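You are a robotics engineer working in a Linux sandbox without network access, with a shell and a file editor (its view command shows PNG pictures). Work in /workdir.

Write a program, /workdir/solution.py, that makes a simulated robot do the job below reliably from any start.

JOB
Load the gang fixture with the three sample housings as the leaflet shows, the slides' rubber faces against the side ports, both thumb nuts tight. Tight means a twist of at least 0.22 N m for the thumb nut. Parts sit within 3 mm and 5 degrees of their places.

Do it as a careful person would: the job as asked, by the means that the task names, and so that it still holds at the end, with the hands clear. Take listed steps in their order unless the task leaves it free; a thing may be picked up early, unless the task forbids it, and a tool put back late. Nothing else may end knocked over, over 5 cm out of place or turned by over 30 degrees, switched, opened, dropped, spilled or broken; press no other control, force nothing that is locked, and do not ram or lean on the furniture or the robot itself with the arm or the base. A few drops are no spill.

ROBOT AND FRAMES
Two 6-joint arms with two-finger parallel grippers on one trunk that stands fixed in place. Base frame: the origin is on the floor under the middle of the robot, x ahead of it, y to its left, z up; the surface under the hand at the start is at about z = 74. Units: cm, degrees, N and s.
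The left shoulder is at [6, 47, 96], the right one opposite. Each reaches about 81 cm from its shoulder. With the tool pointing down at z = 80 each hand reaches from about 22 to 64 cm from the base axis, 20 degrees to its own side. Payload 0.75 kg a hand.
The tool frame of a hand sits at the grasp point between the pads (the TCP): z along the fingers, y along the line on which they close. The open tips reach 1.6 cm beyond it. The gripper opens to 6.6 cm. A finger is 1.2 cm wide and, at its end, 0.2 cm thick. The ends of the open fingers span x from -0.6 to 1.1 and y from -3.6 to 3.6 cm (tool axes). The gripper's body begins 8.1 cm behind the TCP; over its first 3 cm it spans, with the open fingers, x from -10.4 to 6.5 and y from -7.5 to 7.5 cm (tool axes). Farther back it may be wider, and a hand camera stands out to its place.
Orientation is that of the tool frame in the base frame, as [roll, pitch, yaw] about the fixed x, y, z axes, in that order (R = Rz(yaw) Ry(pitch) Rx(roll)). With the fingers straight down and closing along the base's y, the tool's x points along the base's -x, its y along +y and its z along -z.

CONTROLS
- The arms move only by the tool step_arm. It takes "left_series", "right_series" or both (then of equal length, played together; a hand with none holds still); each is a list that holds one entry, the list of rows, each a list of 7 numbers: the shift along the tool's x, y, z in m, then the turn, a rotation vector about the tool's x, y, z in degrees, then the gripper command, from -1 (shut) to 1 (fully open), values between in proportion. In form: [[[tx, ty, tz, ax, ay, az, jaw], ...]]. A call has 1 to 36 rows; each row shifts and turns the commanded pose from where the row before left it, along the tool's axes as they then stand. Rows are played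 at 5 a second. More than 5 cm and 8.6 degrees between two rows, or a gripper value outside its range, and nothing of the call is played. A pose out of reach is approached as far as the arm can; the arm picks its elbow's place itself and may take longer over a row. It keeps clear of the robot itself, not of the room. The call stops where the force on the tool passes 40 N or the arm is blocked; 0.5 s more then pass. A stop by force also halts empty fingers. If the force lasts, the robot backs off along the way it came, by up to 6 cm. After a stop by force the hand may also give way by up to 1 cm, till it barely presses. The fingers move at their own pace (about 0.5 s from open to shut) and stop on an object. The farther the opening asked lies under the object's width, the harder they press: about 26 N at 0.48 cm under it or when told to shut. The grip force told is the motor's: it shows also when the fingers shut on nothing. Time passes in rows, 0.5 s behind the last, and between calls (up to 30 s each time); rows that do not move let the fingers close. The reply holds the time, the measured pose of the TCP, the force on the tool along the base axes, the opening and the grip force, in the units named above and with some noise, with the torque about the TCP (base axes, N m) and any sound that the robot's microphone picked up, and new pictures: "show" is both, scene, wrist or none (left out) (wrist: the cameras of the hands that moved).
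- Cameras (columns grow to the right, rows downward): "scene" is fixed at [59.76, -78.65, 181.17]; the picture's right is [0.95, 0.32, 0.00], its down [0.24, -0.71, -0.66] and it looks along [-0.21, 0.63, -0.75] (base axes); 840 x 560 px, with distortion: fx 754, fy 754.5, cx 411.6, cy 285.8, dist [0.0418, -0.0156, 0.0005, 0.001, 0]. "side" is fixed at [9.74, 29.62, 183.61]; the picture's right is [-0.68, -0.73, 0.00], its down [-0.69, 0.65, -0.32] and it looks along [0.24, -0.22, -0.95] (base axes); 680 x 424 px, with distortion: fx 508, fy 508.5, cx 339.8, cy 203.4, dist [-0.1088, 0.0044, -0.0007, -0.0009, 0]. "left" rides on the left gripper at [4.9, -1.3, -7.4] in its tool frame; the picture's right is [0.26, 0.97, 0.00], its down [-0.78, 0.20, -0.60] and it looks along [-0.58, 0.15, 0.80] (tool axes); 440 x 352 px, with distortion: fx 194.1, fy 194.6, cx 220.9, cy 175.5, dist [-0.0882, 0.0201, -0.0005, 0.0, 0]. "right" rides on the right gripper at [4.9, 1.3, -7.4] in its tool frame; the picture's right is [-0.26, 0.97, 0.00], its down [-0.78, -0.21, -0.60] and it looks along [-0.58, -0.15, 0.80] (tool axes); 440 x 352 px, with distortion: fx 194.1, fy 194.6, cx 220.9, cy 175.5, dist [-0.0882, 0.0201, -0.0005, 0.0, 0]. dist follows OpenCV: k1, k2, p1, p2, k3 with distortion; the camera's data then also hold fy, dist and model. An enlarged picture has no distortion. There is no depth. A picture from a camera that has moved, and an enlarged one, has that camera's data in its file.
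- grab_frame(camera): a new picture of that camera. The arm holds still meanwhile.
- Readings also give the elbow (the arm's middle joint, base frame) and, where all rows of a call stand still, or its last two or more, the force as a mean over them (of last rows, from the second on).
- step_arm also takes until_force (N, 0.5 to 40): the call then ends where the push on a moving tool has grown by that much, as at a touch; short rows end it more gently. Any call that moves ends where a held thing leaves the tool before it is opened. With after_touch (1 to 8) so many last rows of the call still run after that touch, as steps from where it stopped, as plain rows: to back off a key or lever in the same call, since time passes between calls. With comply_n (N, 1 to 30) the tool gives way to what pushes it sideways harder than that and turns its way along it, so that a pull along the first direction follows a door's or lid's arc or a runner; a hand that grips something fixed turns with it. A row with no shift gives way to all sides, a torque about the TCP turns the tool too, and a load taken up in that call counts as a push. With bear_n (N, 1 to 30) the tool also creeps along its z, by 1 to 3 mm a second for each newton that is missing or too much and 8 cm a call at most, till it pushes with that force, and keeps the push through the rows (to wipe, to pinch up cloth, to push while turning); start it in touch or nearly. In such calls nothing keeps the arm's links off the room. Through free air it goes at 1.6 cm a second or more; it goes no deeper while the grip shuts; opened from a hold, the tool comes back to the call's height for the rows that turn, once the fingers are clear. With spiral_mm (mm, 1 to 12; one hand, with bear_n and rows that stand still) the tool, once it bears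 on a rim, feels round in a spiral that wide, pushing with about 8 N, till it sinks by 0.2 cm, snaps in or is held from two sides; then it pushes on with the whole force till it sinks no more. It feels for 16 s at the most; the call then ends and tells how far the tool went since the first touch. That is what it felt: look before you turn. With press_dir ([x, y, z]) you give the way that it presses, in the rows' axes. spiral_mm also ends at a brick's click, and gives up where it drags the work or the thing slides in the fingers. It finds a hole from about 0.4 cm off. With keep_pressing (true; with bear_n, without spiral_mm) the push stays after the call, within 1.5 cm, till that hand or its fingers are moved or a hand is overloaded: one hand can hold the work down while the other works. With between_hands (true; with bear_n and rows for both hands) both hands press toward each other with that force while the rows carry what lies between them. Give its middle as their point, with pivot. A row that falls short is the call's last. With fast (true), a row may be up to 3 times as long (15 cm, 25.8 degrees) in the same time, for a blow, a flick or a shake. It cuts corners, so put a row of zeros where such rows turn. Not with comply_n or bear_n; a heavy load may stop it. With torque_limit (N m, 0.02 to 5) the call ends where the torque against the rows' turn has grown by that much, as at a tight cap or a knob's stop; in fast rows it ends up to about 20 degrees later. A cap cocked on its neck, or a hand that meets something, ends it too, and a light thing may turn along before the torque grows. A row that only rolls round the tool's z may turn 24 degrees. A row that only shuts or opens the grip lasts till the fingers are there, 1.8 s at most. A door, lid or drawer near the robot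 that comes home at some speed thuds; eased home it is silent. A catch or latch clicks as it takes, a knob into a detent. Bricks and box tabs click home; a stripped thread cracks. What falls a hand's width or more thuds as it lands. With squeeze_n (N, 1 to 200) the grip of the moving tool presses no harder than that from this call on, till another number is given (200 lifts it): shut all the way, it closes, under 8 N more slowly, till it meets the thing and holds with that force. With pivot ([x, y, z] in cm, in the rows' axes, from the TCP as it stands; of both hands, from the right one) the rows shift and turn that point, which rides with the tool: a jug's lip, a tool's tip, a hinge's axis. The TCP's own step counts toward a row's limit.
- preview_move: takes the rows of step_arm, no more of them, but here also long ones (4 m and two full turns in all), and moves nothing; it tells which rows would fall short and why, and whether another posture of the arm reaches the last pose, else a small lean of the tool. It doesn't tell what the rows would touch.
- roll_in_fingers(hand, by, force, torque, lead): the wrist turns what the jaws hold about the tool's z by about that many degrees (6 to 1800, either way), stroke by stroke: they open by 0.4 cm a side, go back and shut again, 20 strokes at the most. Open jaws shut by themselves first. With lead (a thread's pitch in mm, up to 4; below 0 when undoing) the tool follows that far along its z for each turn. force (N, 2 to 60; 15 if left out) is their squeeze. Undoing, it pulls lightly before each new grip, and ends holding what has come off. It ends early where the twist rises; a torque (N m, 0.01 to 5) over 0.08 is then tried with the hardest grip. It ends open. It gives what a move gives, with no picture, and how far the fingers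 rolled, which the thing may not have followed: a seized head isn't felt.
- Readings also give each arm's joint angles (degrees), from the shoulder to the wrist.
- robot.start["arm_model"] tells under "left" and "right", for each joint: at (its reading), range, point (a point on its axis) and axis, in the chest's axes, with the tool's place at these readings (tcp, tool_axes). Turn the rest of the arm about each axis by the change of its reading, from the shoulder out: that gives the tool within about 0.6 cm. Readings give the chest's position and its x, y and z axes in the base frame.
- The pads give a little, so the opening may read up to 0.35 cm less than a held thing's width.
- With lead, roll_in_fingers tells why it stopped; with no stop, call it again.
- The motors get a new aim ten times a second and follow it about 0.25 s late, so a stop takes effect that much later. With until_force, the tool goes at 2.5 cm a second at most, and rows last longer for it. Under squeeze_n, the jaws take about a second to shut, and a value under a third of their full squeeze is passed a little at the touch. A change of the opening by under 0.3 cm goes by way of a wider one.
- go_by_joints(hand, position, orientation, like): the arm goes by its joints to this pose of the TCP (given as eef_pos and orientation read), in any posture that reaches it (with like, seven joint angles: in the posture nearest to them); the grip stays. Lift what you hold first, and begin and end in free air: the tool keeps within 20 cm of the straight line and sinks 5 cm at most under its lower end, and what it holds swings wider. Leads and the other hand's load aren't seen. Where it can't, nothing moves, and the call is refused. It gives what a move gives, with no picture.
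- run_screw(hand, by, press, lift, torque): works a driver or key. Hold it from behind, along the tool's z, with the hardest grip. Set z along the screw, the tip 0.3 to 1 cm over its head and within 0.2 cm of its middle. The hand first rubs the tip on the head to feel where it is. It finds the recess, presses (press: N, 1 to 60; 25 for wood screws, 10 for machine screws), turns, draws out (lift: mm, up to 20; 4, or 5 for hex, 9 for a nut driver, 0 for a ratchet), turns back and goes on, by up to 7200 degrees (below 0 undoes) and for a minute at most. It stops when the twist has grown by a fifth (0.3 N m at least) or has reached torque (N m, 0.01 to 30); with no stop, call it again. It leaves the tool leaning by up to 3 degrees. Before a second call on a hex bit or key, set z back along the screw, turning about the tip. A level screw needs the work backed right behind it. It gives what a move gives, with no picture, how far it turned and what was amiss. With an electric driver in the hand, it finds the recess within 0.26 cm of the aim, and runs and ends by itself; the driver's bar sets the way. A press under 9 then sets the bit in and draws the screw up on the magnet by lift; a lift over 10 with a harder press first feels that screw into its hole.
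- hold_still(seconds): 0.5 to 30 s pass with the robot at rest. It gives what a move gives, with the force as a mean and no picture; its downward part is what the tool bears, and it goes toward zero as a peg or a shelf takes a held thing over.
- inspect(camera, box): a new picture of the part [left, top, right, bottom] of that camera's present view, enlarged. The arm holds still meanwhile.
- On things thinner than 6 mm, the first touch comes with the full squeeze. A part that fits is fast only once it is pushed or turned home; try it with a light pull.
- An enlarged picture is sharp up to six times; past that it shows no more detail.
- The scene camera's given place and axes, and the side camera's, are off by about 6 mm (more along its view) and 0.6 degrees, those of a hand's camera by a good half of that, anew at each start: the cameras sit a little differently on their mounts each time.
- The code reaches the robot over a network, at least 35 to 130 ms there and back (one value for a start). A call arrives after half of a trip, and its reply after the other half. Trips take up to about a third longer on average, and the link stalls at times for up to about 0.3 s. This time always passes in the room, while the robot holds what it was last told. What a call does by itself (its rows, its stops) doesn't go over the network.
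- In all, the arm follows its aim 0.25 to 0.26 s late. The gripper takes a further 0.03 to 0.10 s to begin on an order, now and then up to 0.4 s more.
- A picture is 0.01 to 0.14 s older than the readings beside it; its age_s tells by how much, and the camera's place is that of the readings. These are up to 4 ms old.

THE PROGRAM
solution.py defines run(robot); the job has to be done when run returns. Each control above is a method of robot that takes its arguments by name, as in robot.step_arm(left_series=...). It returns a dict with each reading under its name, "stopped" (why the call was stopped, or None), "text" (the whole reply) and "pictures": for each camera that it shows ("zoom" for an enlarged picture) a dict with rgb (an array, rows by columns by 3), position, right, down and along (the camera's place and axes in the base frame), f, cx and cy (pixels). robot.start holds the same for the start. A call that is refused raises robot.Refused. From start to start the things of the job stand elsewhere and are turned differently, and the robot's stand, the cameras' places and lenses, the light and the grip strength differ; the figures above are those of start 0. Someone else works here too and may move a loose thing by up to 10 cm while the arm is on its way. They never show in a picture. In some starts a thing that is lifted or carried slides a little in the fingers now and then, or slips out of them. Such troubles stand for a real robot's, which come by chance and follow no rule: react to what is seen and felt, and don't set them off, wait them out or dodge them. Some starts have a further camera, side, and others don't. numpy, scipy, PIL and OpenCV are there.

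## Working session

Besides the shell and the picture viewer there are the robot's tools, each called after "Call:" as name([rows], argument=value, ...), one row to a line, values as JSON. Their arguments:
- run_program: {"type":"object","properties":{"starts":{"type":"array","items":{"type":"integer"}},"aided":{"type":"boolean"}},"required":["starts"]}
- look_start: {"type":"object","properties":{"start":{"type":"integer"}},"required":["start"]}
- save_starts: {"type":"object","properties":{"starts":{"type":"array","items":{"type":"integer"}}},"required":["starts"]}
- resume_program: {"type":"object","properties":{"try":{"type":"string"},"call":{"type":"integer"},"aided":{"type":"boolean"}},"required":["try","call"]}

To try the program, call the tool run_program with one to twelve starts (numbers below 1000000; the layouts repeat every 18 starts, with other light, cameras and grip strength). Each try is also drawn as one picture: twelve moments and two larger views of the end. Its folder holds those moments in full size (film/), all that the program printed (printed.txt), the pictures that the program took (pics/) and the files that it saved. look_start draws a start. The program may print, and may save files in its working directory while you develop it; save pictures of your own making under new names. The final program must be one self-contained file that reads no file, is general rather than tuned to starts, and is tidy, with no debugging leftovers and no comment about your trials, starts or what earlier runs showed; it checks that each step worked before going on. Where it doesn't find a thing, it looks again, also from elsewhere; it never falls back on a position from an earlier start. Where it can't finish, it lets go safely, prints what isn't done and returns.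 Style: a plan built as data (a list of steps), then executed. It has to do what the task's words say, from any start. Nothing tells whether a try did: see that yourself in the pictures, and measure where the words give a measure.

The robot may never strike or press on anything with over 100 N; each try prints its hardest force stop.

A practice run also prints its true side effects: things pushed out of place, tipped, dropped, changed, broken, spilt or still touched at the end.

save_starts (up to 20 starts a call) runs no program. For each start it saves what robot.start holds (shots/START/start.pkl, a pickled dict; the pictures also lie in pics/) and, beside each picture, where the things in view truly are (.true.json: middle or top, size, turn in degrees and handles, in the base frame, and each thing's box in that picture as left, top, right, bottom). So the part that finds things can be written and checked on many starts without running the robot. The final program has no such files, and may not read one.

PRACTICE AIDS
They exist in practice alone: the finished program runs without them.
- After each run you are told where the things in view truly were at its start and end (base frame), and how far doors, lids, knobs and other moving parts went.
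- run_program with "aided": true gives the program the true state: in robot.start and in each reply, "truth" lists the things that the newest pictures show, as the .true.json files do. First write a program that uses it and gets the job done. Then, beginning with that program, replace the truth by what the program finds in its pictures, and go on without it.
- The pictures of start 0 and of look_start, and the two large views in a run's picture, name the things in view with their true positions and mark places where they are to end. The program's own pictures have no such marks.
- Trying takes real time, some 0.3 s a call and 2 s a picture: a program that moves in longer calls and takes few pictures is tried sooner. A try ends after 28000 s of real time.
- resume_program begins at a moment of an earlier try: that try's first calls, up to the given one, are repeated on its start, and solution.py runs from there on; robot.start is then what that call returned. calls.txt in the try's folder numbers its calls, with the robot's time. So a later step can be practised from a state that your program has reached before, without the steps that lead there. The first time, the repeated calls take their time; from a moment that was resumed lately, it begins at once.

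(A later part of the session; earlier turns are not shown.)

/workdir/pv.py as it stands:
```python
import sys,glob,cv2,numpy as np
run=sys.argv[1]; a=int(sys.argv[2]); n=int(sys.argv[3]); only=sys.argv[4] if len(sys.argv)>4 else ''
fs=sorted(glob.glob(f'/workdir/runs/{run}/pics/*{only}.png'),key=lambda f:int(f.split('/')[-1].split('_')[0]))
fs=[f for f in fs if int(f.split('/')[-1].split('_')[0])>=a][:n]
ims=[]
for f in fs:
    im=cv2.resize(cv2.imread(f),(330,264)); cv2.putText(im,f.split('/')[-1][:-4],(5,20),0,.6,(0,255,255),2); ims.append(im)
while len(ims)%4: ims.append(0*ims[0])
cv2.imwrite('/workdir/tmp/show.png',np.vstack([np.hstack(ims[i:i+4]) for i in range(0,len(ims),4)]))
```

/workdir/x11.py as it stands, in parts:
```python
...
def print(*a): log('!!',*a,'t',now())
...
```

Call:
run_program(starts=[140,141,142,143,144,145,146,147,148,149,150,151])

```text
start 140: the program ran to its end; ended at 2169 s after 1249 calls; force stops 0; side effects: none; picture: runs/052_start140/film.png
truly, at the start (base frame, cm): sample housing middle [55.5, 25.1, 79.2], turned -174.0 degrees; blanking slide middle [48.4, -24.8, 79.9], turned -85.0 degrees; sealing sleeve middle [59.4, -38.6, 74.9], turned 27.0 degrees; test nipple middle [40.2, -23.5, 75.8], turned -105.0 degrees; sample housing middle [62.7, 34.0, 79.2], turned 177.0 degrees; blanking slide middle [53.2, -24.3, 79.9], turned -85.0 degrees; sealing sleeve middle [35.1, -20.3, 74.9], turned -112.0 degrees; test nipple middle [63.6, -23.6, 75.8], turned 149.0 degrees; sample housing middle [57.3, 43.0, 79.2], turned 177.0 degrees; blanking slide middle [58.0, -23.9, 79.9], turned -85.0 degrees; sealing sleeve middle [37.1, -1.3, 74.9], turned 79.0 degrees; test nipple middle [46.4, -34.6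, 75.8], turned -37.0 degrees; clamp bar middle [42.8, -1.3, 74.6], turned -90.0 degrees; thumb nut middle [36.6, 27.2, 74.9], turned 55.0 degrees; thumb nut middle [44.6, 39.0, 74.9], turned -1.0 degrees; slide holder middle [53.3, -24.3, 75.5], turned -85.0 degrees
truly, at the end (base frame, cm): sample housing middle [55.6, 1.1, 81.4], turned 180.0 degrees; blanking slide middle [63.6, -8.0, 81.5], turned -90.0 degrees; sealing sleeve middle [56.1, 1.0, 84.3], turned 103.0 degrees; test nipple middle [56.1, 1.0, 85.8], turned 165.0 degrees; sample housing middle [55.6, -7.9, 81.4], turned 180.0 degrees; blanking slide middle [63.6, 10.0, 81.5], turned -90.0 degrees; sealing sleeve middle [56.1, -7.9, 84.3], turned 144.0 degrees; test nipple middle [56.1, -7.9, 85.8], turned 148.0 degrees; sample housing middle [55.6, 9.9, 81.4], turned -180.0 degrees; blanking slide middle [63.6, 1.0, 81.5], turned -90.0 degrees; sealing sleeve middle [56.0, 9.9, 84.2], turned 121.0 degrees; test nipple middle [56.0, 9.9, 85.8], turned 46.0 degrees; clamp bar middle [55.9, 1.0, 87.2], turned -90.0 degrees; thumb nut middle [56.0, -14.5, 88.7], turned 110.0 degrees; thumb nut middle [56.0, 16.5, 88.6], turned -82.0 degrees; brown mailer left inner wall middle [47.8, -63.8, 74.1], turned to 0.0 degrees (shut 90.0, open 0.0)
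truly, parts that move: brown mailer left inner wall turns from 90 (shut) to 0 (open) degrees: 0 at the start, 0 to 0 on the way, 0 at the end
load: the right arm was stopped: stopped in row 4 (right hand): the held thing left the tool; the commanded pose is now the measured one
a slide has left the fingers
load: the slide has slid in the fingers
load: a slide had to be let go of aslant
load: the slide has slid in the fingers
load: a slide had to be let go of aslant
load: the slide has slid in the fingers
load: a slide is not where it was
load: a nut is not where it was
The left nut takes 0.3 N m after 7.0 turns.
The right nut takes 0.3 N m after 5.8 turns.
The left nut takes 0.3 N m after 7.0 turns.
The right nut takes 0.3 N m after 5.9 turns.
The fixture is loaded and both nuts are tight.

start 141: the program ran to its end; ended at 1543 s after 896 calls; force stops 1, the hardest at 40 N; side effects: none; picture: runs/052_start141/film.png
truly, at the start (base frame, cm): sample housing middle [48.1, 34.3, 79.2], turned 176.0 degrees; blanking slide middle [42.9, -13.1, 79.9], turned -86.0 degrees; sealing sleeve middle [64.8, -10.5, 74.9], turned -145.0 degrees; test nipple middle [36.7, -16.5, 75.8], turned -97.0 degrees; sample housing middle [49.6, 43.2, 79.2], turned -172.0 degrees; blanking slide middle [47.7, -12.8, 79.9], turned -86.0 degrees; sealing sleeve middle [43.4, -33.5, 74.9], turned -6.0 degrees; test nipple middle [31.4, 0.2, 75.8], turned -59.0 degrees; sample housing middle [38.5, 52.7, 79.2], turned 171.0 degrees; blanking slide middle [52.5, -12.5, 79.9], turned -86.0 degrees; sealing sleeve middle [29.0, -12.9, 74.9], turned 15.0 degrees; test nipple middle [60.1, -5.5, 75.8], turned 104.0 degrees; clamp bar middle [34.8, 21.6, 74.6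], turned -87.0 degrees; thumb nut middle [27.9, 34.9, 74.9], turned 123.0 degrees; thumb nut middle [30.4, 43.4, 74.9], turned -113.0 degrees; slide holder middle [47.8, -12.8, 75.5], turned -86.0 degrees
truly, at the end (base frame, cm): sample housing middle [45.5, 2.0, 81.4], turned 180.0 degrees; blanking slide middle [53.6, 11.0, 81.5], turned -90.0 degrees; sealing sleeve middle [46.0, 2.0, 84.3], turned -159.0 degrees; test nipple middle [46.0, 2.1, 85.8], turned -157.0 degrees; sample housing middle [45.4, 11.1, 81.4], turned -180.0 degrees; blanking slide middle [53.6, 20.0, 81.5], turned -90.0 degrees; sealing sleeve middle [45.9, 11.2, 84.3], turned -120.0 degrees; test nipple middle [46.0, 20.0, 85.8], turned 46.0 degrees; sample housing middle [45.5, 20.0, 81.4], turned -180.0 degrees; blanking slide middle [53.6, 2.0, 81.5], turned -90.0 degrees; sealing sleeve middle [46.0, 20.0, 84.2], turned 90.0 degrees; test nipple middle [45.9, 11.2, 85.8], turned 118.0 degrees; clamp bar middle [45.9, 11.1, 87.2], turned -90.0 degrees; thumb nut middle [46.0, -4.5, 88.7], turned -124.0 degrees; thumb nut middle [46.0, 26.5, 88.6], turned -39.0 degrees; brown mailer left wall top middle [37.8, -57.3, 74.1], turned to 0.0 degrees (shut 90.0, open 0.0)
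truly, parts that move: brown mailer left wall top turns from 90 (shut) to 0 (open) degrees: 0 at the start, 0 to 0 on the way, 0 at the end
load: the right arm was stopped: stopped in row 2 (right hand): the force on the tool passed its limit at 40 N (the readings are from after the stop); the commanded pose is now the measured one
The left nut takes 0.3 N m after 6.8 turns.
tighten: the right arm has not got to where it was sent
The right nut takes 0.3 N m after 5.9 turns.
The left nut takes 0.3 N m after 6.8 turns.
tighten: the right arm has not got to where it was sent
tighten: the right arm has not got to where it was sent
The right nut takes 0.3 N m after 5.9 turns.
The fixture is loaded and both nuts are tight.

start 142: the program ran to its end; ended at 1421 s after 806 calls; force stops 0; side effects: none; picture: runs/052_start142/film.png
truly, at the start (base frame, cm): sample housing middle [49.3, 33.4, 79.2], turned -18.0 degrees; blanking slide middle [44.6, -14.0, 79.9], turned -84.0 degrees; sealing sleeve middle [49.7, -33.0, 74.9], turned 148.0 degrees; test nipple middle [33.1, -9.1, 75.8], turned 142.0 degrees; sample housing middle [51.2, 43.9, 79.2], turned 179.0 degrees; blanking slide middle [49.4, -13.5, 79.9], turned -84.0 degrees; sealing sleeve middle [69.8, -17.4, 74.9], turned -171.0 degrees; test nipple middle [32.3, -13.8, 75.8], turned -92.0 degrees; sample housing middle [68.4, 48.7, 79.2], turned 147.0 degrees; blanking slide middle [54.2, -13.0, 79.9], turned -84.0 degrees; sealing sleeve middle [37.3, -13.8, 74.9], turned -5.0 degrees; test nipple middle [38.2, -23.2, 75.8], turned 25.0 degrees; clamp bar middle [24.8, 11.7, 74.6], turned -91.0 degrees; thumb nut middle [32.4, 24.3, 74.9], turned 124.0 degrees; thumb nut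 middle [29.4, 37.4, 74.9], turned 128.0 degrees; slide holder middle [49.4, -13.5, 75.5], turned -84.0 degrees
truly, at the end (base frame, cm): sample housing middle [45.5, 11.0, 81.4], turned -180.0 degrees; blanking slide middle [53.6, 11.0, 81.5], turned -90.0 degrees; sealing sleeve middle [46.0, 11.0, 84.3], turned 73.0 degrees; test nipple middle [46.1, 19.9, 85.8], turned -172.0 degrees; sample housing middle [45.5, 2.1, 81.4], turned -180.0 degrees; blanking slide middle [53.6, 20.0, 81.5], turned -90.0 degrees; sealing sleeve middle [46.0, 2.1, 84.3], turned 178.0 degrees; test nipple middle [46.0, 11.0, 85.8], turned -76.0 degrees; sample housing middle [45.6, 19.9, 81.4], turned -180.0 degrees; blanking slide middle [53.6, 2.0, 81.5], turned -90.0 degrees; sealing sleeve middle [46.1, 19.9, 84.2], turned 100.0 degrees; test nipple middle [46.1, 2.1, 85.8], turned -20.0 degrees; clamp bar middle [45.9, 11.0, 87.1], turned -90.0 degrees; thumb nut middle [46.0, -4.5, 88.7], turned 5.0 degrees; thumb nut middle [46.0, 26.5, 88.6], turned -143.0 degrees; brown mailer left wall top middle [37.8, -57.3, 74.1], turned to 0.0 degrees (shut 90.0, open 0.0)
truly, parts that move: brown mailer left wall top turns from 90 (shut) to 0 (open) degrees: 0 at the start, 0 to 0 on the way, 0 at the end; brown mailer left inner wall turns from 90 (shut) to 0 (open) degrees: 0 at the start, 0 to 0 on the way, 0 at the end
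The left nut takes 0.3 N m after 6.8 turns.
The right nut takes 0.3 N m after 6.1 turns.
The left nut takes 0.3 N m after 6.8 turns.
The right nut takes 0.3 N m after 6.2 turns.
The fixture is loaded and both nuts are tight.

start 143: the program ran to its end; ended at 1391 s after 758 calls; force stops 0; side effects: none; picture: runs/052_start143/film.png
truly, at the start (base frame, cm): sample housing middle [44.2, 31.0, 79.2], turned -175.0 degrees; blanking slide middle [39.7, -19.6, 79.9], turned -82.0 degrees; sealing sleeve middle [35.0, -33.1, 74.9], turned -160.0 degrees; test nipple middle [29.3, -20.8, 75.9], turned -58.0 degrees; sample housing middle [48.3, 38.8, 79.2], turned 177.0 degrees; blanking slide middle [44.5, -18.9, 79.9], turned -82.0 degrees; sealing sleeve middle [60.9, -20.8, 74.9], turned 102.0 degrees; test nipple middle [52.2, -9.4, 75.8], turned 62.0 degrees; sample housing middle [55.1, 49.1, 79.2], turned 155.0 degrees; blanking slide middle [49.2, -18.2, 79.9], turned -82.0 degrees; sealing sleeve middle [61.1, -26.5, 74.9], turned 84.0 degrees; test nipple middle [32.1, -19.9, 75.1], turned 105.0 degrees; clamp bar middle [23.4, 7.4, 74.6], turned -80.0 degrees; thumb nut middle [28.1, 32.4, 74.9], turned 77.0 degrees; thumb nut middle [31.3, 40.5, 74.9], turned 0.0 degrees; slide holder middle [44.5, -18.9, 75.5], turned -82.0 degrees
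truly, at the end (base frame, cm): sample housing middle [40.5, 6.1, 81.4], turned 180.0 degrees; blanking slide middle [48.6, -3.0, 81.5], turned -90.0 degrees; sealing sleeve middle [41.0, 15.0, 84.2], turned 60.0 degrees; test nipple middle [41.0, 15.1, 85.8], turned -177.0 degrees; sample housing middle [40.6, -2.9, 81.4], turned -180.0 degrees; blanking slide middle [48.6, 6.0, 81.5], turned -90.0 degrees; sealing sleeve middle [41.0, -2.9, 84.3], turned 88.0 degrees; sample housing middle [40.5, 15.0, 81.4], turned 180.0 degrees; blanking slide middle [48.6, 15.0, 81.5], turned -90.0 degrees; sealing sleeve middle [41.0, 6.0, 84.3], turned -156.0 degrees; test nipple middle [41.1, -2.9, 85.8], turned -73.0 degrees; clamp bar middle [40.9, 6.0, 87.2], turned -90.0 degrees; thumb nut middle [41.0, -9.5, 88.7], turned 118.0 degrees; thumb nut middle [41.0, 21.5, 88.6], turned 63.0 degrees; bush pack middle [40.5, -46.0, 75.0], turned -84.0 degrees; brown mailer left inner wall middle [32.8, -58.8, 74.1], turned to 0.0 degrees (shut 90.0, open 0.0)
truly, parts that move: brown mailer left inner wall turns from 90 (shut) to 0 (open) degrees: 0 at the start, 0 to 0 on the way, 0 at the end
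load: a nipple lies the other way round
The left nut takes 0.3 N m after 6.8 turns.
The right nut takes 0.3 N m after 6.3 turns.
The left nut takes 0.3 N m after 6.9 turns.
The right nut takes 0.3 N m after 6.4 turns.
The fixture is loaded and both nuts are tight.

start 144: the program ran to its end; ended at 1489 s after 836 calls; force stops 0; side effects: none; picture: runs/052_start144/film.png
truly, at the start (base frame, cm): sample housing middle [49.6, 31.9, 79.2], turned 170.0 degrees; blanking slide middle [35.0, -14.3, 79.9], turned -89.0 degrees; sealing sleeve middle [27.8, -2.7, 74.9], turned -15.0 degrees; test nipple middle [34.6, -29.0, 75.8], turned -110.0 degrees; sample housing middle [48.3, 44.1, 79.2], turned -173.0 degrees; blanking slide middle [39.8, -14.2, 79.9], turned -89.0 degrees; sealing sleeve middle [28.8, -10.3, 74.9], turned -6.0 degrees; test nipple middle [64.6, -12.3, 75.8], turned 161.0 degrees; sample housing middle [45.9, 54.2, 79.2], turned 1.0 degrees; blanking slide middle [44.6, -14.2, 79.9], turned -89.0 degrees; sealing sleeve middle [52.1, -15.1, 74.9], turned 171.0 degrees; test nipple middle [35.5, -21.6, 75.8], turned 15.0 degrees; clamp bar middle [33.5, 10.1, 74.6], turned -92.0 degrees; thumb nut middle [33.9, 34.8, 74.9], turned -1.0 degrees; thumb nut middle [33.9, 45.8, 74.9], turned 168.0 degrees; slide holder middle [39.9, -14.2, 75.5], turned -89.0 degrees
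truly, at the end (base frame, cm): sample housing middle [45.4, 19.9, 81.4], turned 180.0 degrees; blanking slide middle [53.6, 11.0, 81.5], turned -90.0 degrees; sealing sleeve middle [45.9, 19.9, 84.2], turned 45.0 degrees; test nipple middle [46.1, 1.9, 85.8], turned -169.0 degrees; sample housing middle [45.6, 2.0, 81.4], turned -180.0 degrees; blanking slide middle [53.6, 20.0, 81.5], turned -90.0 degrees; sealing sleeve middle [46.0, 10.9, 84.3], turned 38.0 degrees; test nipple middle [46.0, 10.8, 85.8], turned -168.0 degrees; sample housing middle [45.5, 10.9, 81.4], turned 180.0 degrees; blanking slide middle [53.6, 2.0, 81.5], turned -90.0 degrees; sealing sleeve middle [46.1, 2.0, 84.3], turned 171.0 degrees; test nipple middle [45.9, 19.9, 85.8], turned 75.0 degrees; clamp bar middle [45.9, 11.0, 87.1], turned -90.0 degrees; thumb nut middle [46.0, -4.5, 88.7], turned 35.0 degrees; thumb nut middle [46.0, 26.5, 88.6], turned -134.0 degrees; brown mailer left wall top middle [37.8, -57.3, 74.1], turned to 0.0 degrees (shut 90.0, open 0.0)
truly, parts that move: brown mailer left wall top turns from 90 (shut) to 0 (open) degrees: 0 at the start, 0 to 0 on the way, 0 at the end
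The left nut takes 0.3 N m after 6.8 turns.
The right nut takes 0.3 N m after 6.1 turns.
The left nut takes 0.3 N m after 6.9 turns.
The right nut takes 0.3 N m after 6.2 turns.
The fixture is loaded and both nuts are tight.

start 145: the program ran to its end; ended at 1884 s after 1079 calls; force stops 0; side effects: none; picture: runs/052_start145/film.png
truly, at the start (base frame, cm): sample housing middle [67.3, 25.6, 79.2], turned -16.0 degrees; blanking slide middle [50.9, -24.2, 79.9], turned -95.0 degrees; sealing sleeve middle [52.3, -43.2, 74.9], turned 135.0 degrees; test nipple middle [36.7, -5.9, 75.8], turned -167.0 degrees; sample housing middle [60.9, 36.8, 79.2], turned -13.0 degrees; blanking slide middle [55.7, -24.6, 79.9], turned -95.0 degrees; sealing sleeve middle [68.7, -41.8, 74.9], turned 145.0 degrees; test nipple middle [44.9, -36.7, 75.8], turned 54.0 degrees; sample housing middle [57.0, 46.8, 79.2], turned 174.0 degrees; blanking slide middle [60.5, -25.0, 79.9], turned -95.0 degrees; sealing sleeve middle [37.2, -20.3, 74.9], turned -130.0 degrees; test nipple middle [60.8, -19.0, 75.1], turned 9.0 degrees; clamp bar middle [42.0, 0.4, 74.6], turned -88.0 degrees; thumb nut middle [41.3, 28.0, 74.9], turned -116.0 degrees; thumb nut middle [46.1, 35.9, 74.9], turned -27.0 degrees; slide holder middle [55.7, -24.6, 75.5], turned -95.0 degrees
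truly, at the end (base frame, cm): sample housing middle [55.6, 10.0, 81.4], turned -180.0 degrees; blanking slide middle [63.6, 1.0, 81.5], turned -90.0 degrees; sealing sleeve middle [56.1, 10.0, 84.2], turned -165.0 degrees; test nipple middle [56.1, 9.9, 85.8], turned 154.0 degrees; sample housing middle [55.6, -7.9, 81.4], turned 180.0 degrees; blanking slide middle [63.6, 10.0, 81.5], turned -90.0 degrees; sealing sleeve middle [56.0, 1.1, 84.3], turned 146.0 degrees; test nipple middle [56.0, 1.1, 85.8], turned -21.0 degrees; sample housing middle [55.5, 1.1, 81.4], turned 180.0 degrees; blanking slide middle [63.6, -8.0, 81.5], turned -90.0 degrees; sealing sleeve middle [56.1, -7.9, 84.3], turned 123.0 degrees; test nipple middle [56.1, -7.9, 85.8], turned 168.0 degrees; clamp bar middle [55.9, 0.9, 87.1], turned 90.0 degrees; thumb nut middle [56.0, 16.5, 88.6], turned 79.0 degrees; thumb nut middle [56.0, -14.5, 88.7], turned -73.0 degrees; brown mailer left inner wall middle [47.8, -63.8, 74.1], turned to 0.0 degrees (shut 90.0, open 0.0)
truly, parts that move: brown mailer left inner wall turns from 90 (shut) to 0 (open) degrees: 0 at the start, 0 to 0 on the way, 0 at the end
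load: the housing has slid in the fingers
load: a nipple is not where it was
load: a nipple is not to be found
The left nut takes 0.3 N m after 6.7 turns.
The right nut takes 0.3 N m after 6.1 turns.
The left nut takes 0.3 N m after 6.8 turns.
The right nut takes 0.3 N m after 6.1 turns.
The fixture is loaded and both nuts are tight.

start 146: the program ran to its end; ended at 1399 s after 791 calls; force stops 0; side effects: none; picture: runs/052_start146/film.png
truly, at the start (base frame, cm): sample housing middle [56.6, 33.7, 79.2], turned 176.0 degrees; blanking slide middle [39.1, -15.3, 79.9], turned -89.0 degrees; sealing sleeve middle [63.8, -14.6, 74.9], turned 129.0 degrees; test nipple middle [67.4, -25.5, 75.8], turned -118.0 degrees; sample housing middle [55.8, 41.4, 79.2], turned 177.0 degrees; blanking slide middle [43.9, -15.2, 79.9], turned -89.0 degrees; sealing sleeve middle [27.1, -14.6, 74.9], turned 22.0 degrees; test nipple middle [64.6, -3.2, 75.8], turned 43.0 degrees; sample housing middle [42.3, 54.6, 79.2], turned 174.0 degrees; blanking slide middle [48.7, -15.1, 79.9], turned -89.0 degrees; sealing sleeve middle [32.6, -22.6, 74.9], turned 138.0 degrees; test nipple middle [38.2, -30.9, 75.8], turned -173.0 degrees; clamp bar middle [33.0, 0.9, 74.6], turned -91.0 degrees; thumb nut middle [34.3, 31.1, 74.9], turned -37.0 degrees; thumb nut middle [33.6, 39.3, 74.9], turned 30.0 degrees; slide holder middle [44.0, -15.2, 75.5], turned -89.0 degrees
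truly, at the end (base frame, cm): sample housing middle [45.5, 2.1, 81.4], turned -180.0 degrees; blanking slide middle [53.6, 11.0, 81.5], turned -90.0 degrees; sealing sleeve middle [46.1, 11.1, 84.3], turned 164.0 degrees; test nipple middle [46.1, 11.1, 85.8], turned -59.0 degrees; sample housing middle [45.5, 11.1, 81.4], turned 180.0 degrees; blanking slide middle [53.6, 2.0, 81.5], turned -90.0 degrees; sealing sleeve middle [46.1, 19.9, 84.2], turned 112.0 degrees; test nipple middle [46.0, 19.9, 85.8], turned 13.0 degrees; sample housing middle [45.6, 19.9, 81.4], turned 180.0 degrees; blanking slide middle [53.6, 20.0, 81.5], turned -90.0 degrees; sealing sleeve middle [46.1, 2.1, 84.3], turned -72.0 degrees; test nipple middle [46.1, 2.1, 85.8], turned -53.0 degrees; clamp bar middle [45.9, 11.0, 87.2], turned -90.0 degrees; thumb nut middle [46.0, -4.5, 88.7], turned 10.0 degrees; thumb nut middle [46.0, 26.5, 88.6], turned 131.0 degrees; brown mailer left wall top middle [37.8, -57.3, 74.1], turned to 0.0 degrees (shut 90.0, open 0.0)
truly, parts that move: brown mailer left wall top turns from 90 (shut) to 0 (open) degrees: 0 at the start, 0 to 0 on the way, 0 at the end
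The left nut takes 0.3 N m after 6.8 turns.
The right nut takes 0.3 N m after 5.9 turns.
The left nut takes 0.3 N m after 6.9 turns.
The right nut takes 0.3 N m after 5.9 turns.
The fixture is loaded and both nuts are tight.

start 147: the program ran to its end; ended at 1227 s after 758 calls; force stops 1, the hardest at 40 N; side effects: none; picture: runs/052_start147/film.png
truly, at the start (base frame, cm): sample housing middle [61.3, 22.7, 79.2], turned 154.0 degrees; blanking slide middle [43.0, -24.3, 79.9], turned -81.0 degrees; sealing sleeve middle [36.0, -8.1, 74.9], turned 8.0 degrees; test nipple middle [65.1, -22.9, 75.8], turned -76.0 degrees; sample housing middle [55.5, 35.1, 79.2], turned 180.0 degrees; blanking slide middle [47.7, -23.6, 79.9], turned -81.0 degrees; sealing sleeve middle [37.1, 6.1, 74.9], turned 137.0 degrees; test nipple middle [52.0, -42.9, 75.8], turned 164.0 degrees; sample housing middle [63.5, 44.2, 79.2], turned -175.0 degrees; blanking slide middle [52.5, -22.8, 79.9], turned -81.0 degrees; sealing sleeve middle [36.3, -29.2, 74.9], turned 163.0 degrees; test nipple middle [67.5, -38.0, 75.8], turned 66.0 degrees; clamp bar middle [43.0, 1.0, 74.6], turned -90.0 degrees; thumb nut middle [37.9, 23.3, 74.9], turned 5.0 degrees; thumb nut middle [42.6, 41.1, 74.9], turned -105.0 degrees; brown mailer left front ear middle [39.3, -72.1, 74.1], turned to -0.0 degrees (shut 90.0, open 0.0)
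truly, at the end (base frame, cm): sample housing middle [55.6, 1.1, 81.4], turned -180.0 degrees; blanking slide middle [63.6, -8.0, 81.5], turned -89.0 degrees; sealing sleeve middle [56.1, 1.1, 84.3], turned 51.0 degrees; test nipple middle [56.2, 1.1, 85.8], turned -75.0 degrees; sample housing middle [55.4, -8.0, 81.4], turned -180.0 degrees; blanking slide middle [63.6, 10.1, 81.5], turned -90.0 degrees; sealing sleeve middle [56.0, 10.1, 84.3], turned -180.0 degrees; test nipple middle [55.9, 10.1, 85.8], turned -121.0 degrees; sample housing middle [55.5, 10.0, 81.4], turned 180.0 degrees; blanking slide middle [63.6, 1.0, 81.5], turned -90.0 degrees; sealing sleeve middle [55.8, -8.0, 84.5], turned -46.0 degrees; test nipple middle [55.6, -8.1, 86.0], turned 81.0 degrees; clamp bar middle [54.1, 0.9, 87.1], turned -83.0 degrees; thumb nut middle [37.9, 23.3, 74.9], turned 5.0 degrees; thumb nut middle [42.6, 41.1, 74.9], turned -105.0 degrees; brown mailer left inner wall middle [47.8, -63.8, 74.1], turned to 0.0 degrees (shut 90.0, open 0.0)
truly, parts that move: brown mailer left front ear turns from 90 (shut) to 0 (open) degrees: -0 at the start, -0 to -0 on the way, -0 at the end; brown mailer left inner wall turns from 90 (shut) to 0 (open) degrees: 0 at the start, 0 to 0 on the way, 0 at the end
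load: the left arm was stopped: stopped in row 3 (left hand): the force on the tool passed its limit at 40 N (the readings are from after the stop); the commanded pose is now the measured one
load: the left arm was stopped: stopped in row 3 (left hand): the held thing left the tool; the commanded pose is now the measured one
a bar has left the fingers
load: a bar is not to be found
load: a bar is not to be found
Not done: load bar; load right nut; run_down right nut; load left nut; run_down left nut; tighten left nut; tighten right nut; tighten left nut; tighten right nut; park

start 148: the program ran to its end; ended at 1431 s after 812 calls; force stops 0; side effects: none; picture: runs/052_start148/film.png
truly, at the start (base frame, cm): sample housing middle [50.0, 30.3, 79.2], turned 172.0 degrees; blanking slide middle [38.9, -18.4, 79.9], turned -83.0 degrees; sealing sleeve middle [60.7, -30.3, 74.9], turned 43.0 degrees; test nipple middle [50.5, -25.8, 76.6], turned 45.0 degrees; sample housing middle [49.4, 38.8, 79.2], turned 177.0 degrees; blanking slide middle [43.6, -17.8, 79.9], turned -83.0 degrees; sealing sleeve middle [59.1, -14.6, 74.9], turned -105.0 degrees; test nipple middle [35.8, -24.7, 75.8], turned -82.0 degrees; sample housing middle [40.7, 49.2, 79.2], turned -163.0 degrees; blanking slide middle [48.4, -17.2, 79.9], turned -83.0 degrees; sealing sleeve middle [27.7, 2.6, 74.9], turned 7.0 degrees; test nipple middle [34.4, -29.2, 75.8], turned 1.0 degrees; clamp bar middle [32.6, 9.3, 74.6], turned 90.0 degrees; thumb nut middle [29.3, 31.6, 74.9], turned -124.0 degrees; thumb nut middle [28.1, 42.1, 74.9], turned -7.0 degrees; slide holder middle [43.7, -17.8, 75.5], turned -83.0 degrees
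truly, at the end (base frame, cm): sample housing middle [45.5, -2.9, 81.4], turned -180.0 degrees; blanking slide middle [53.6, 6.0, 81.5], turned -90.0 degrees; sealing sleeve middle [46.0, -3.0, 84.3], turned 30.0 degrees; test nipple middle [45.9, -3.0, 85.8], turned 171.0 degrees; sample housing middle [45.5, 6.1, 81.4], turned 180.0 degrees; blanking slide middle [53.6, 15.0, 81.5], turned -90.0 degrees; sealing sleeve middle [46.0, 6.1, 84.3], turned -120.0 degrees; test nipple middle [46.0, 6.1, 85.8], turned -154.0 degrees; sample housing middle [45.5, 15.0, 81.4], turned -180.0 degrees; blanking slide middle [53.6, -2.9, 81.5], turned -90.0 degrees; sealing sleeve middle [45.9, 14.9, 84.2], turned 70.0 degrees; test nipple middle [45.9, 14.9, 85.8], turned -76.0 degrees; clamp bar middle [45.9, 6.0, 87.1], turned 90.0 degrees; thumb nut middle [46.0, -9.5, 88.7], turned -174.0 degrees; thumb nut middle [46.0, 21.5, 88.6], turned 103.0 degrees; brown mailer left inner wall middle [37.8, -58.8, 74.1], turned to 0.0 degrees (shut 90.0, open 0.0)
truly, parts that move: brown mailer left inner wall turns from 90 (shut) to 0 (open) degrees: 0 at the start, 0 to 0 on the way, 0 at the end
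load: the slide has slid in the fingers
The left nut takes 0.3 N m after 6.7 turns.
The right nut takes 0.3 N m after 6.0 turns.
The left nut takes 0.3 N m after 6.8 turns.
The right nut takes 0.3 N m after 6.1 turns.
The fixture is loaded and both nuts are tight.

start 149: the program ran to its end; ended at 1615 s after 920 calls; force stops 0; side effects: none; picture: runs/052_start149/film.png
truly, at the start (base frame, cm): sample housing middle [54.5, 30.7, 79.2], turned 174.0 degrees; blanking slide middle [51.1, -18.6, 79.9], turned -85.0 degrees; sealing sleeve middle [54.0, -38.7, 74.9], turned 85.0 degrees; test nipple middle [43.6, -29.1, 75.8], turned 99.0 degrees; sample housing middle [58.2, 39.6, 79.2], turned 173.0 degrees; blanking slide middle [55.9, -18.2, 79.9], turned -85.0 degrees; sealing sleeve middle [40.2, -20.5, 74.9], turned -146.0 degrees; test nipple middle [34.8, -16.6, 75.8], turned -20.0 degrees; sample housing middle [47.8, 50.1, 79.2], turned -162.0 degrees; blanking slide middle [60.7, -17.9, 79.9], turned -85.0 degrees; sealing sleeve middle [34.1, -34.9, 74.9], turned -90.0 degrees; test nipple middle [63.9, -1.9, 75.8], turned -106.0 degrees; clamp bar middle [33.3, 7.3, 74.6], turned -82.0 degrees; thumb nut middle [37.5, 28.2, 74.9], turned -5.0 degrees; thumb nut middle [36.0, 38.2, 74.9], turned 147.0 degrees; slide holder middle [56.0, -18.2, 75.5], turned -85.0 degrees
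truly, at the end (base frame, cm): sample housing middle [50.5, -3.0, 81.4], turned 180.0 degrees; blanking slide middle [58.6, 6.0, 81.5], turned -90.0 degrees; sealing sleeve middle [51.0, -3.0, 84.3], turned 146.0 degrees; test nipple middle [50.9, 5.9, 85.8], turned -177.0 degrees; sample housing middle [50.5, 5.9, 81.4], turned -180.0 degrees; blanking slide middle [58.6, 15.0, 81.5], turned -90.0 degrees; sealing sleeve middle [51.0, 14.9, 84.2], turned -75.0 degrees; test nipple middle [51.0, 14.9, 85.8], turned 41.0 degrees; sample housing middle [50.5, 14.9, 81.4], turned 180.0 degrees; blanking slide middle [58.6, -3.0, 81.5], turned -90.0 degrees; sealing sleeve middle [51.0, 5.9, 84.3], turned 105.0 degrees; test nipple middle [51.0, -3.0, 85.8], turned 17.0 degrees; clamp bar middle [50.9, 5.9, 87.1], turned -90.0 degrees; thumb nut middle [51.0, -9.5, 88.7], turned -74.0 degrees; thumb nut middle [51.0, 21.5, 88.6], turned -125.0 degrees; brown mailer left inner wall middle [42.8, -58.8, 74.1], turned to 0.0 degrees (shut 90.0, open 0.0)
truly, parts that move: brown mailer left inner wall turns from 90 (shut) to 0 (open) degrees: 0 at the start, 0 to 0 on the way, 0 at the end
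load: a nipple is not where it was
load: a nipple is not where it was
The left nut takes 0.3 N m after 6.8 turns.
The right nut takes 0.3 N m after 6.0 turns.
The left nut takes 0.3 N m after 6.8 turns.
The right nut takes 0.3 N m after 6.1 turns.
The fixture is loaded and both nuts are tight.

start 150: the program ran to its end; ended at 1310 s after 757 calls; force stops 0; side effects: none; picture: runs/052_start150/film.png
truly, at the start (base frame, cm): sample housing middle [52.9, 45.2, 79.2], turned 170.0 degrees; blanking slide middle [37.2, -4.6, 79.9], turned -81.0 degrees; sealing sleeve middle [41.1, -17.3, 74.9], turned -74.0 degrees; test nipple middle [30.7, 0.3, 75.8], turned 149.0 degrees; sample housing middle [50.3, 55.4, 79.2], turned 174.0 degrees; blanking slide middle [41.9, -3.9, 79.9], turned -81.0 degrees; sealing sleeve middle [61.2, -18.3, 74.9], turned 91.0 degrees; test nipple middle [61.2, -8.6, 75.8], turned -55.0 degrees; sample housing middle [38.7, 65.3, 79.2], turned -18.0 degrees; blanking slide middle [46.7, -3.1, 79.9], turned -81.0 degrees; sealing sleeve middle [37.0, -22.6, 74.9], turned -33.0 degrees; test nipple middle [62.5, 5.5, 75.8], turned 88.0 degrees; clamp bar middle [24.6, 2.3, 74.6], turned -85.0 degrees; thumb nut middle [27.0, 29.5, 74.9], turned -127.0 degrees; thumb nut middle [36.1, 47.1, 74.9], turned 180.0 degrees; brown mailer middle [37.8, -63.0, 74.1], turned -90.0 degrees
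truly, at the end (base frame, cm): sample housing middle [45.5, 12.1, 81.4], turned -180.0 degrees; blanking slide middle [53.6, 21.0, 81.5], turned -90.0 degrees; sealing sleeve middle [46.1, 29.9, 84.2], turned 61.0 degrees; test nipple middle [46.1, 29.9, 85.8], turned -180.0 degrees; sample housing middle [45.4, 21.1, 81.4], turned -180.0 degrees; blanking slide middle [53.6, 30.0, 81.5], turned -90.0 degrees; sealing sleeve middle [46.0, 12.1, 84.3], turned 135.0 degrees; test nipple middle [46.0, 12.1, 85.8], turned -10.0 degrees; sample housing middle [45.6, 29.9, 81.4], turned -180.0 degrees; blanking slide middle [53.6, 12.0, 81.5], turned -90.0 degrees; sealing sleeve middle [45.9, 21.1, 84.3], turned 103.0 degrees; test nipple middle [45.9, 21.1, 85.8], turned 163.0 degrees; clamp bar middle [45.9, 21.1, 87.1], turned -90.0 degrees; thumb nut middle [46.0, 36.5, 88.6], turned 111.0 degrees; thumb nut middle [46.0, 5.5, 88.7], turned 151.0 degrees; brown mailer left back ear middle [46.3, -52.1, 74.1], turned to 0.0 degrees (shut 90.0, open 0.0)
truly, parts that move: brown mailer left back ear turns from 90 (shut) to 0 (open) degrees: 0 at the start, 0 to 0 on the way, 0 at the end
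The left nut takes 0.3 N m after 6.7 turns.
The right nut takes 0.3 N m after 6.0 turns.
The left nut takes 0.3 N m after 6.7 turns.
The right nut takes 0.3 N m after 6.1 turns.
The fixture is loaded and both nuts are tight.

start 151: the program ran to its end; ended at 1707 s after 961 calls; force stops 0; side effects: none; picture: runs/052_start151/film.png
truly, at the start (base frame, cm): sample housing middle [71.2, 22.2, 79.2], turned 169.0 degrees; blanking slide middle [51.9, -22.0, 79.9], turned -92.0 degrees; sealing sleeve middle [38.9, -41.0, 74.9], turned -138.0 degrees; test nipple middle [45.6, -22.4, 75.8], turned -75.0 degrees; sample housing middle [62.5, 31.0, 79.2], turned 175.0 degrees; blanking slide middle [56.7, -22.1, 79.9], turned -92.0 degrees; sealing sleeve middle [46.1, -17.8, 74.9], turned -7.0 degrees; test nipple middle [37.3, -30.4, 75.8], turned -106.0 degrees; sample housing middle [60.7, 41.8, 79.2], turned 160.0 degrees; blanking slide middle [61.5, -22.2, 79.9], turned -92.0 degrees; sealing sleeve middle [45.5, -35.3, 74.9], turned 156.0 degrees; test nipple middle [37.8, -16.8, 75.8], turned -74.0 degrees; clamp bar middle [41.3, 4.8, 74.6], turned 97.0 degrees; thumb nut middle [40.8, 26.8, 74.9], turned -54.0 degrees; thumb nut middle [40.5, 41.9, 74.9], turned 175.0 degrees; slide holder middle [56.7, -22.1, 75.5], turned -92.0 degrees
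truly, at the end (base frame, cm): sample housing middle [55.5, 0.9, 81.4], turned -180.0 degrees; blanking slide middle [63.6, 1.0, 81.5], turned -90.0 degrees; sealing sleeve middle [56.0, 1.0, 84.3], turned 58.0 degrees; test nipple middle [56.1, -7.9, 85.8], turned -32.0 degrees; sample housing middle [55.6, -7.9, 81.4], turned -180.0 degrees; blanking slide middle [63.6, 10.0, 81.5], turned -91.0 degrees; sealing sleeve middle [55.9, 10.0, 84.2], turned 5.0 degrees; test nipple middle [56.1, 1.0, 85.8], turned 99.0 degrees; sample housing middle [55.4, 10.1, 81.4], turned 180.0 degrees; blanking slide middle [63.6, -8.0, 81.5], turned -90.0 degrees; sealing sleeve middle [56.1, -7.9, 84.3], turned -128.0 degrees; test nipple middle [55.9, 10.0, 85.8], turned -12.0 degrees; clamp bar middle [55.9, 1.0, 87.1], turned 90.0 degrees; thumb nut middle [56.0, -14.5, 88.7], turned -61.0 degrees; thumb nut middle [56.0, 16.5, 88.6], turned -37.0 degrees; brown mailer left inner wall middle [47.8, -63.8, 74.1], turned to 0.0 degrees (shut 90.0, open 0.0)
truly, parts that move: brown mailer left inner wall turns from 90 (shut) to 0 (open) degrees: 0 at the start, 0 to 0 on the way, 0 at the end
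load: a sleeve was missed
The left nut takes 0.3 N m after 6.8 turns.
The right nut takes 0.3 N m after 6.0 turns.
The left nut takes 0.3 N m after 6.8 turns.
The right nut takes 0.3 N m after 6.0 turns.
The fixture is loaded and both nuts are tight.
```

```bash
cd /workdir && cmp solution.py final_c.py && echo same; python3 - <<'E'
import glob,cv2,numpy as np
def pics(run): return sorted(glob.glob(f'/workdir/runs/{run}/pics/*.png'),key=lambda f:int(f.split('/')[-1].split('_')[0]))
def sheet(fs,name):
    ims=[]
    for f in fs:
        im=cv2.resize(cv2.imread(f),(330,264)); cv2.putText(im,f.split('/')[-1][:-4],(5,20),0,.6,(0,255,255),2); ims.append(im)
    while len(ims)%4: ims.append(0*ims[0])
    cv2.imwrite(name,np.vstack([np.hstack(ims[i:i+4]) for i in range(0,len(ims),4)]))
sheet(pics('052_start143')[-24:][:8]+pics('052_start143')[-4:],'/workdir/tmp/a143.png')
fs=pics('052_start147'); print([f.split('/')[-1][:-4] for f in fs[-75:]])
E
```

```text
same
['459_zoom', '477_zoom', '479_zoom', '481_zoom', '488_zoom', '489_zoom', '511_zoom', '514_zoom', '523_zoom', '524_zoom', '547_zoom', '549_zoom', '556_zoom', '565_zoom', '568_zoom', '580_zoom', '581_zoom', '592_zoom', '596_zoom', '603_zoom', '604_zoom', '614_zoom', '616_zoom', '623_zoom', '624_zoom', '637_zoom', '640_zoom', '647_zoom', '648_zoom', '701_left', '704_left', '706_left', '708_left', '711_right', '713_right', '716_left', '718_left', '720_left', '722_left', '725_right', '727_right', '729_right', '733_left', '735_left', '737_left', '739_left', '741_left', '744_right', '746_right', '748_right', '750_right', '752_right', '757_left', '759_left', '762_left', '764_left', '767_right', '769_right', '772_left', '774_left', '776_left', '778_left', '781_right', '783_right', '785_right', '789_left', '791_left', '793_left',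 '795_left', '797_left', '800_right', '802_right', '804_right', '806_right', '808_right']
```

View /workdir/tmp/a143.png

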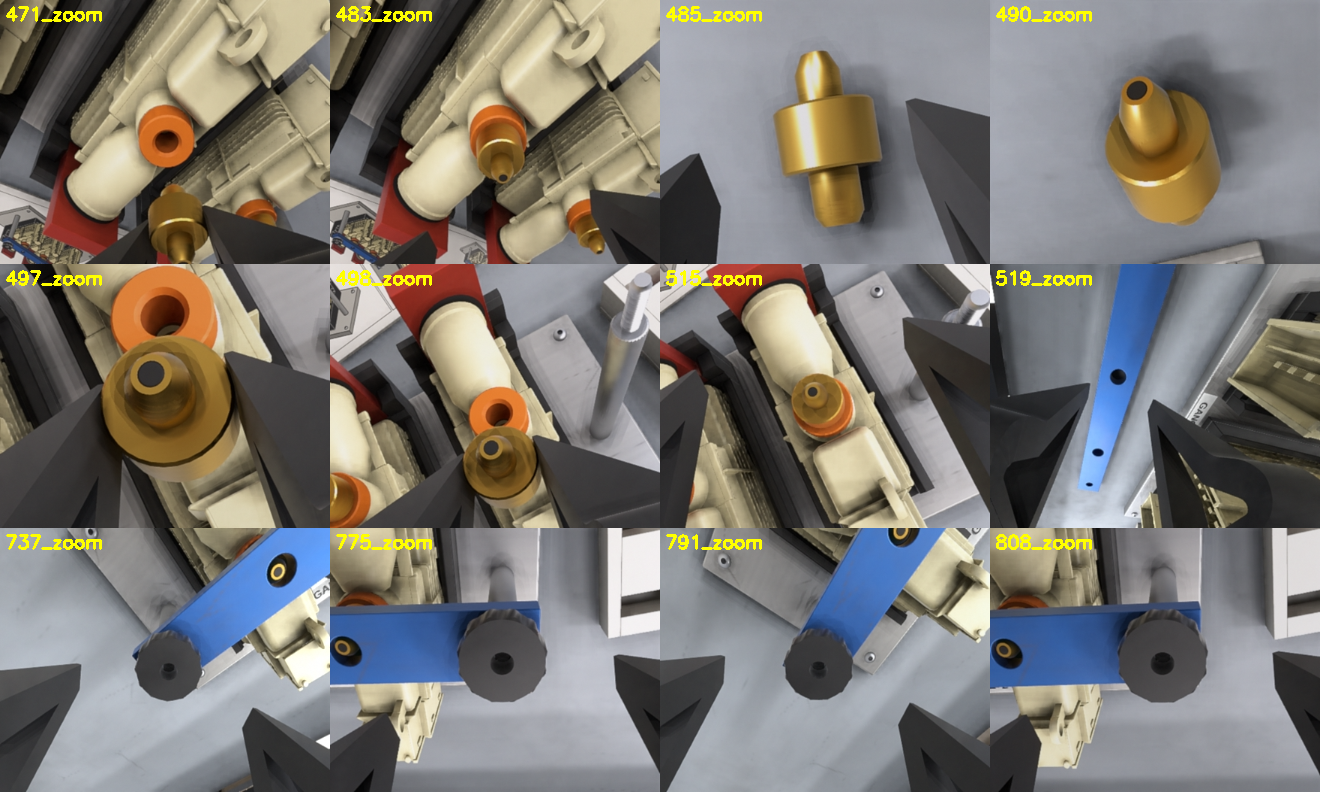

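```bash
cd /workdir; cmp solution.py final_c.py && echo same; wc -l solution.py; ls runs | tail -15; cat runs/052_start147/printed.txt | tail -40
```

```text
same
2382 solution.py
051_start127
051_start133
051_start137
052_start140
052_start141
052_start142
052_start143
052_start144
052_start145
052_start146
052_start147
052_start148
052_start149
052_start150
052_start151
load: the left arm was stopped: stopped in row 3 (left hand): the force on the tool passed its limit at 40 N (the readings are from after the stop); the commanded pose is now the measured one
load: the left arm was stopped: stopped in row 3 (left hand): the held thing left the tool; the commanded pose is now the measured one
a bar has left the fingers
load: a bar is not to be found
load: a bar is not to be found
Not done: load bar; load right nut; run_down right nut; load left nut; run_down left nut; tighten left nut; tighten right nut; tighten left nut; tighten right nut; park
```

```bash
cd /workdir; python3 pv.py 052_start147 623 16; tail -60 runs/052_start147/calls.txt | cut -c1-220
```

```text
699 1084.4 s step_arm
700 1084.5 s grab_frame
701 1090.0 s step_arm
702 1090.1 s grab_frame
703 1096.3 s step_arm
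704 1097.3 s step_arm
705 1099.7 s step_arm
706 1102.5 s step_arm
707 1102.6 s grab_frame
708 1104.7 s step_arm
709 1104.7 s grab_frame
710 1109.8 s step_arm
711 1109.9 s grab_frame
712 1111.8 s step_arm
713 1111.8 s grab_frame
714 1115.4 s step_arm
715 1122.0 s step_arm
716 1122.1 s grab_frame
717 1126.2 s step_arm
718 1126.3 s grab_frame
719 1133.8 s step_arm
720 1138.0 s step_arm
721 1138.1 s grab_frame
722 1140.8 s step_arm
723 1140.9 s grab_frame
724 1143.0 s step_arm
725 1143.1 s grab_frame
726 1145.4 s step_arm
727 1145.5 s grab_frame
728 1152.5 s step_arm
729 1157.0 s step_arm
730 1157.2 s grab_frame
731 1160.0 s step_arm
732 1160.0 s grab_frame
733 1162.6 s step_arm
734 1162.7 s grab_frame
735 1174.2 s step_arm
736 1176.6 s step_arm
737 1176.7 s grab_frame
738 1180.4 s step_arm
739 1180.4 s grab_frame
740 1183.7 s step_arm
741 1183.8 s grab_frame
742 1187.9 s step_arm
743 1188.0 s grab_frame
744 1192.3 s step_arm
745 1192.4 s grab_frame
746 1196.5 s step_arm
747 1200.9 s step_arm
748 1201.0 s grab_frame
749 1203.3 s step_arm
750 1203.4 s grab_frame
751 1206.7 s step_arm
752 1206.8 s grab_frame
753 1210.0 s step_arm
754 1210.0 s grab_frame
755 1212.9 s step_arm
756 1213.0 s grab_frame
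757 1219.5 s step_arm
758 1226.6 s step_arm
```

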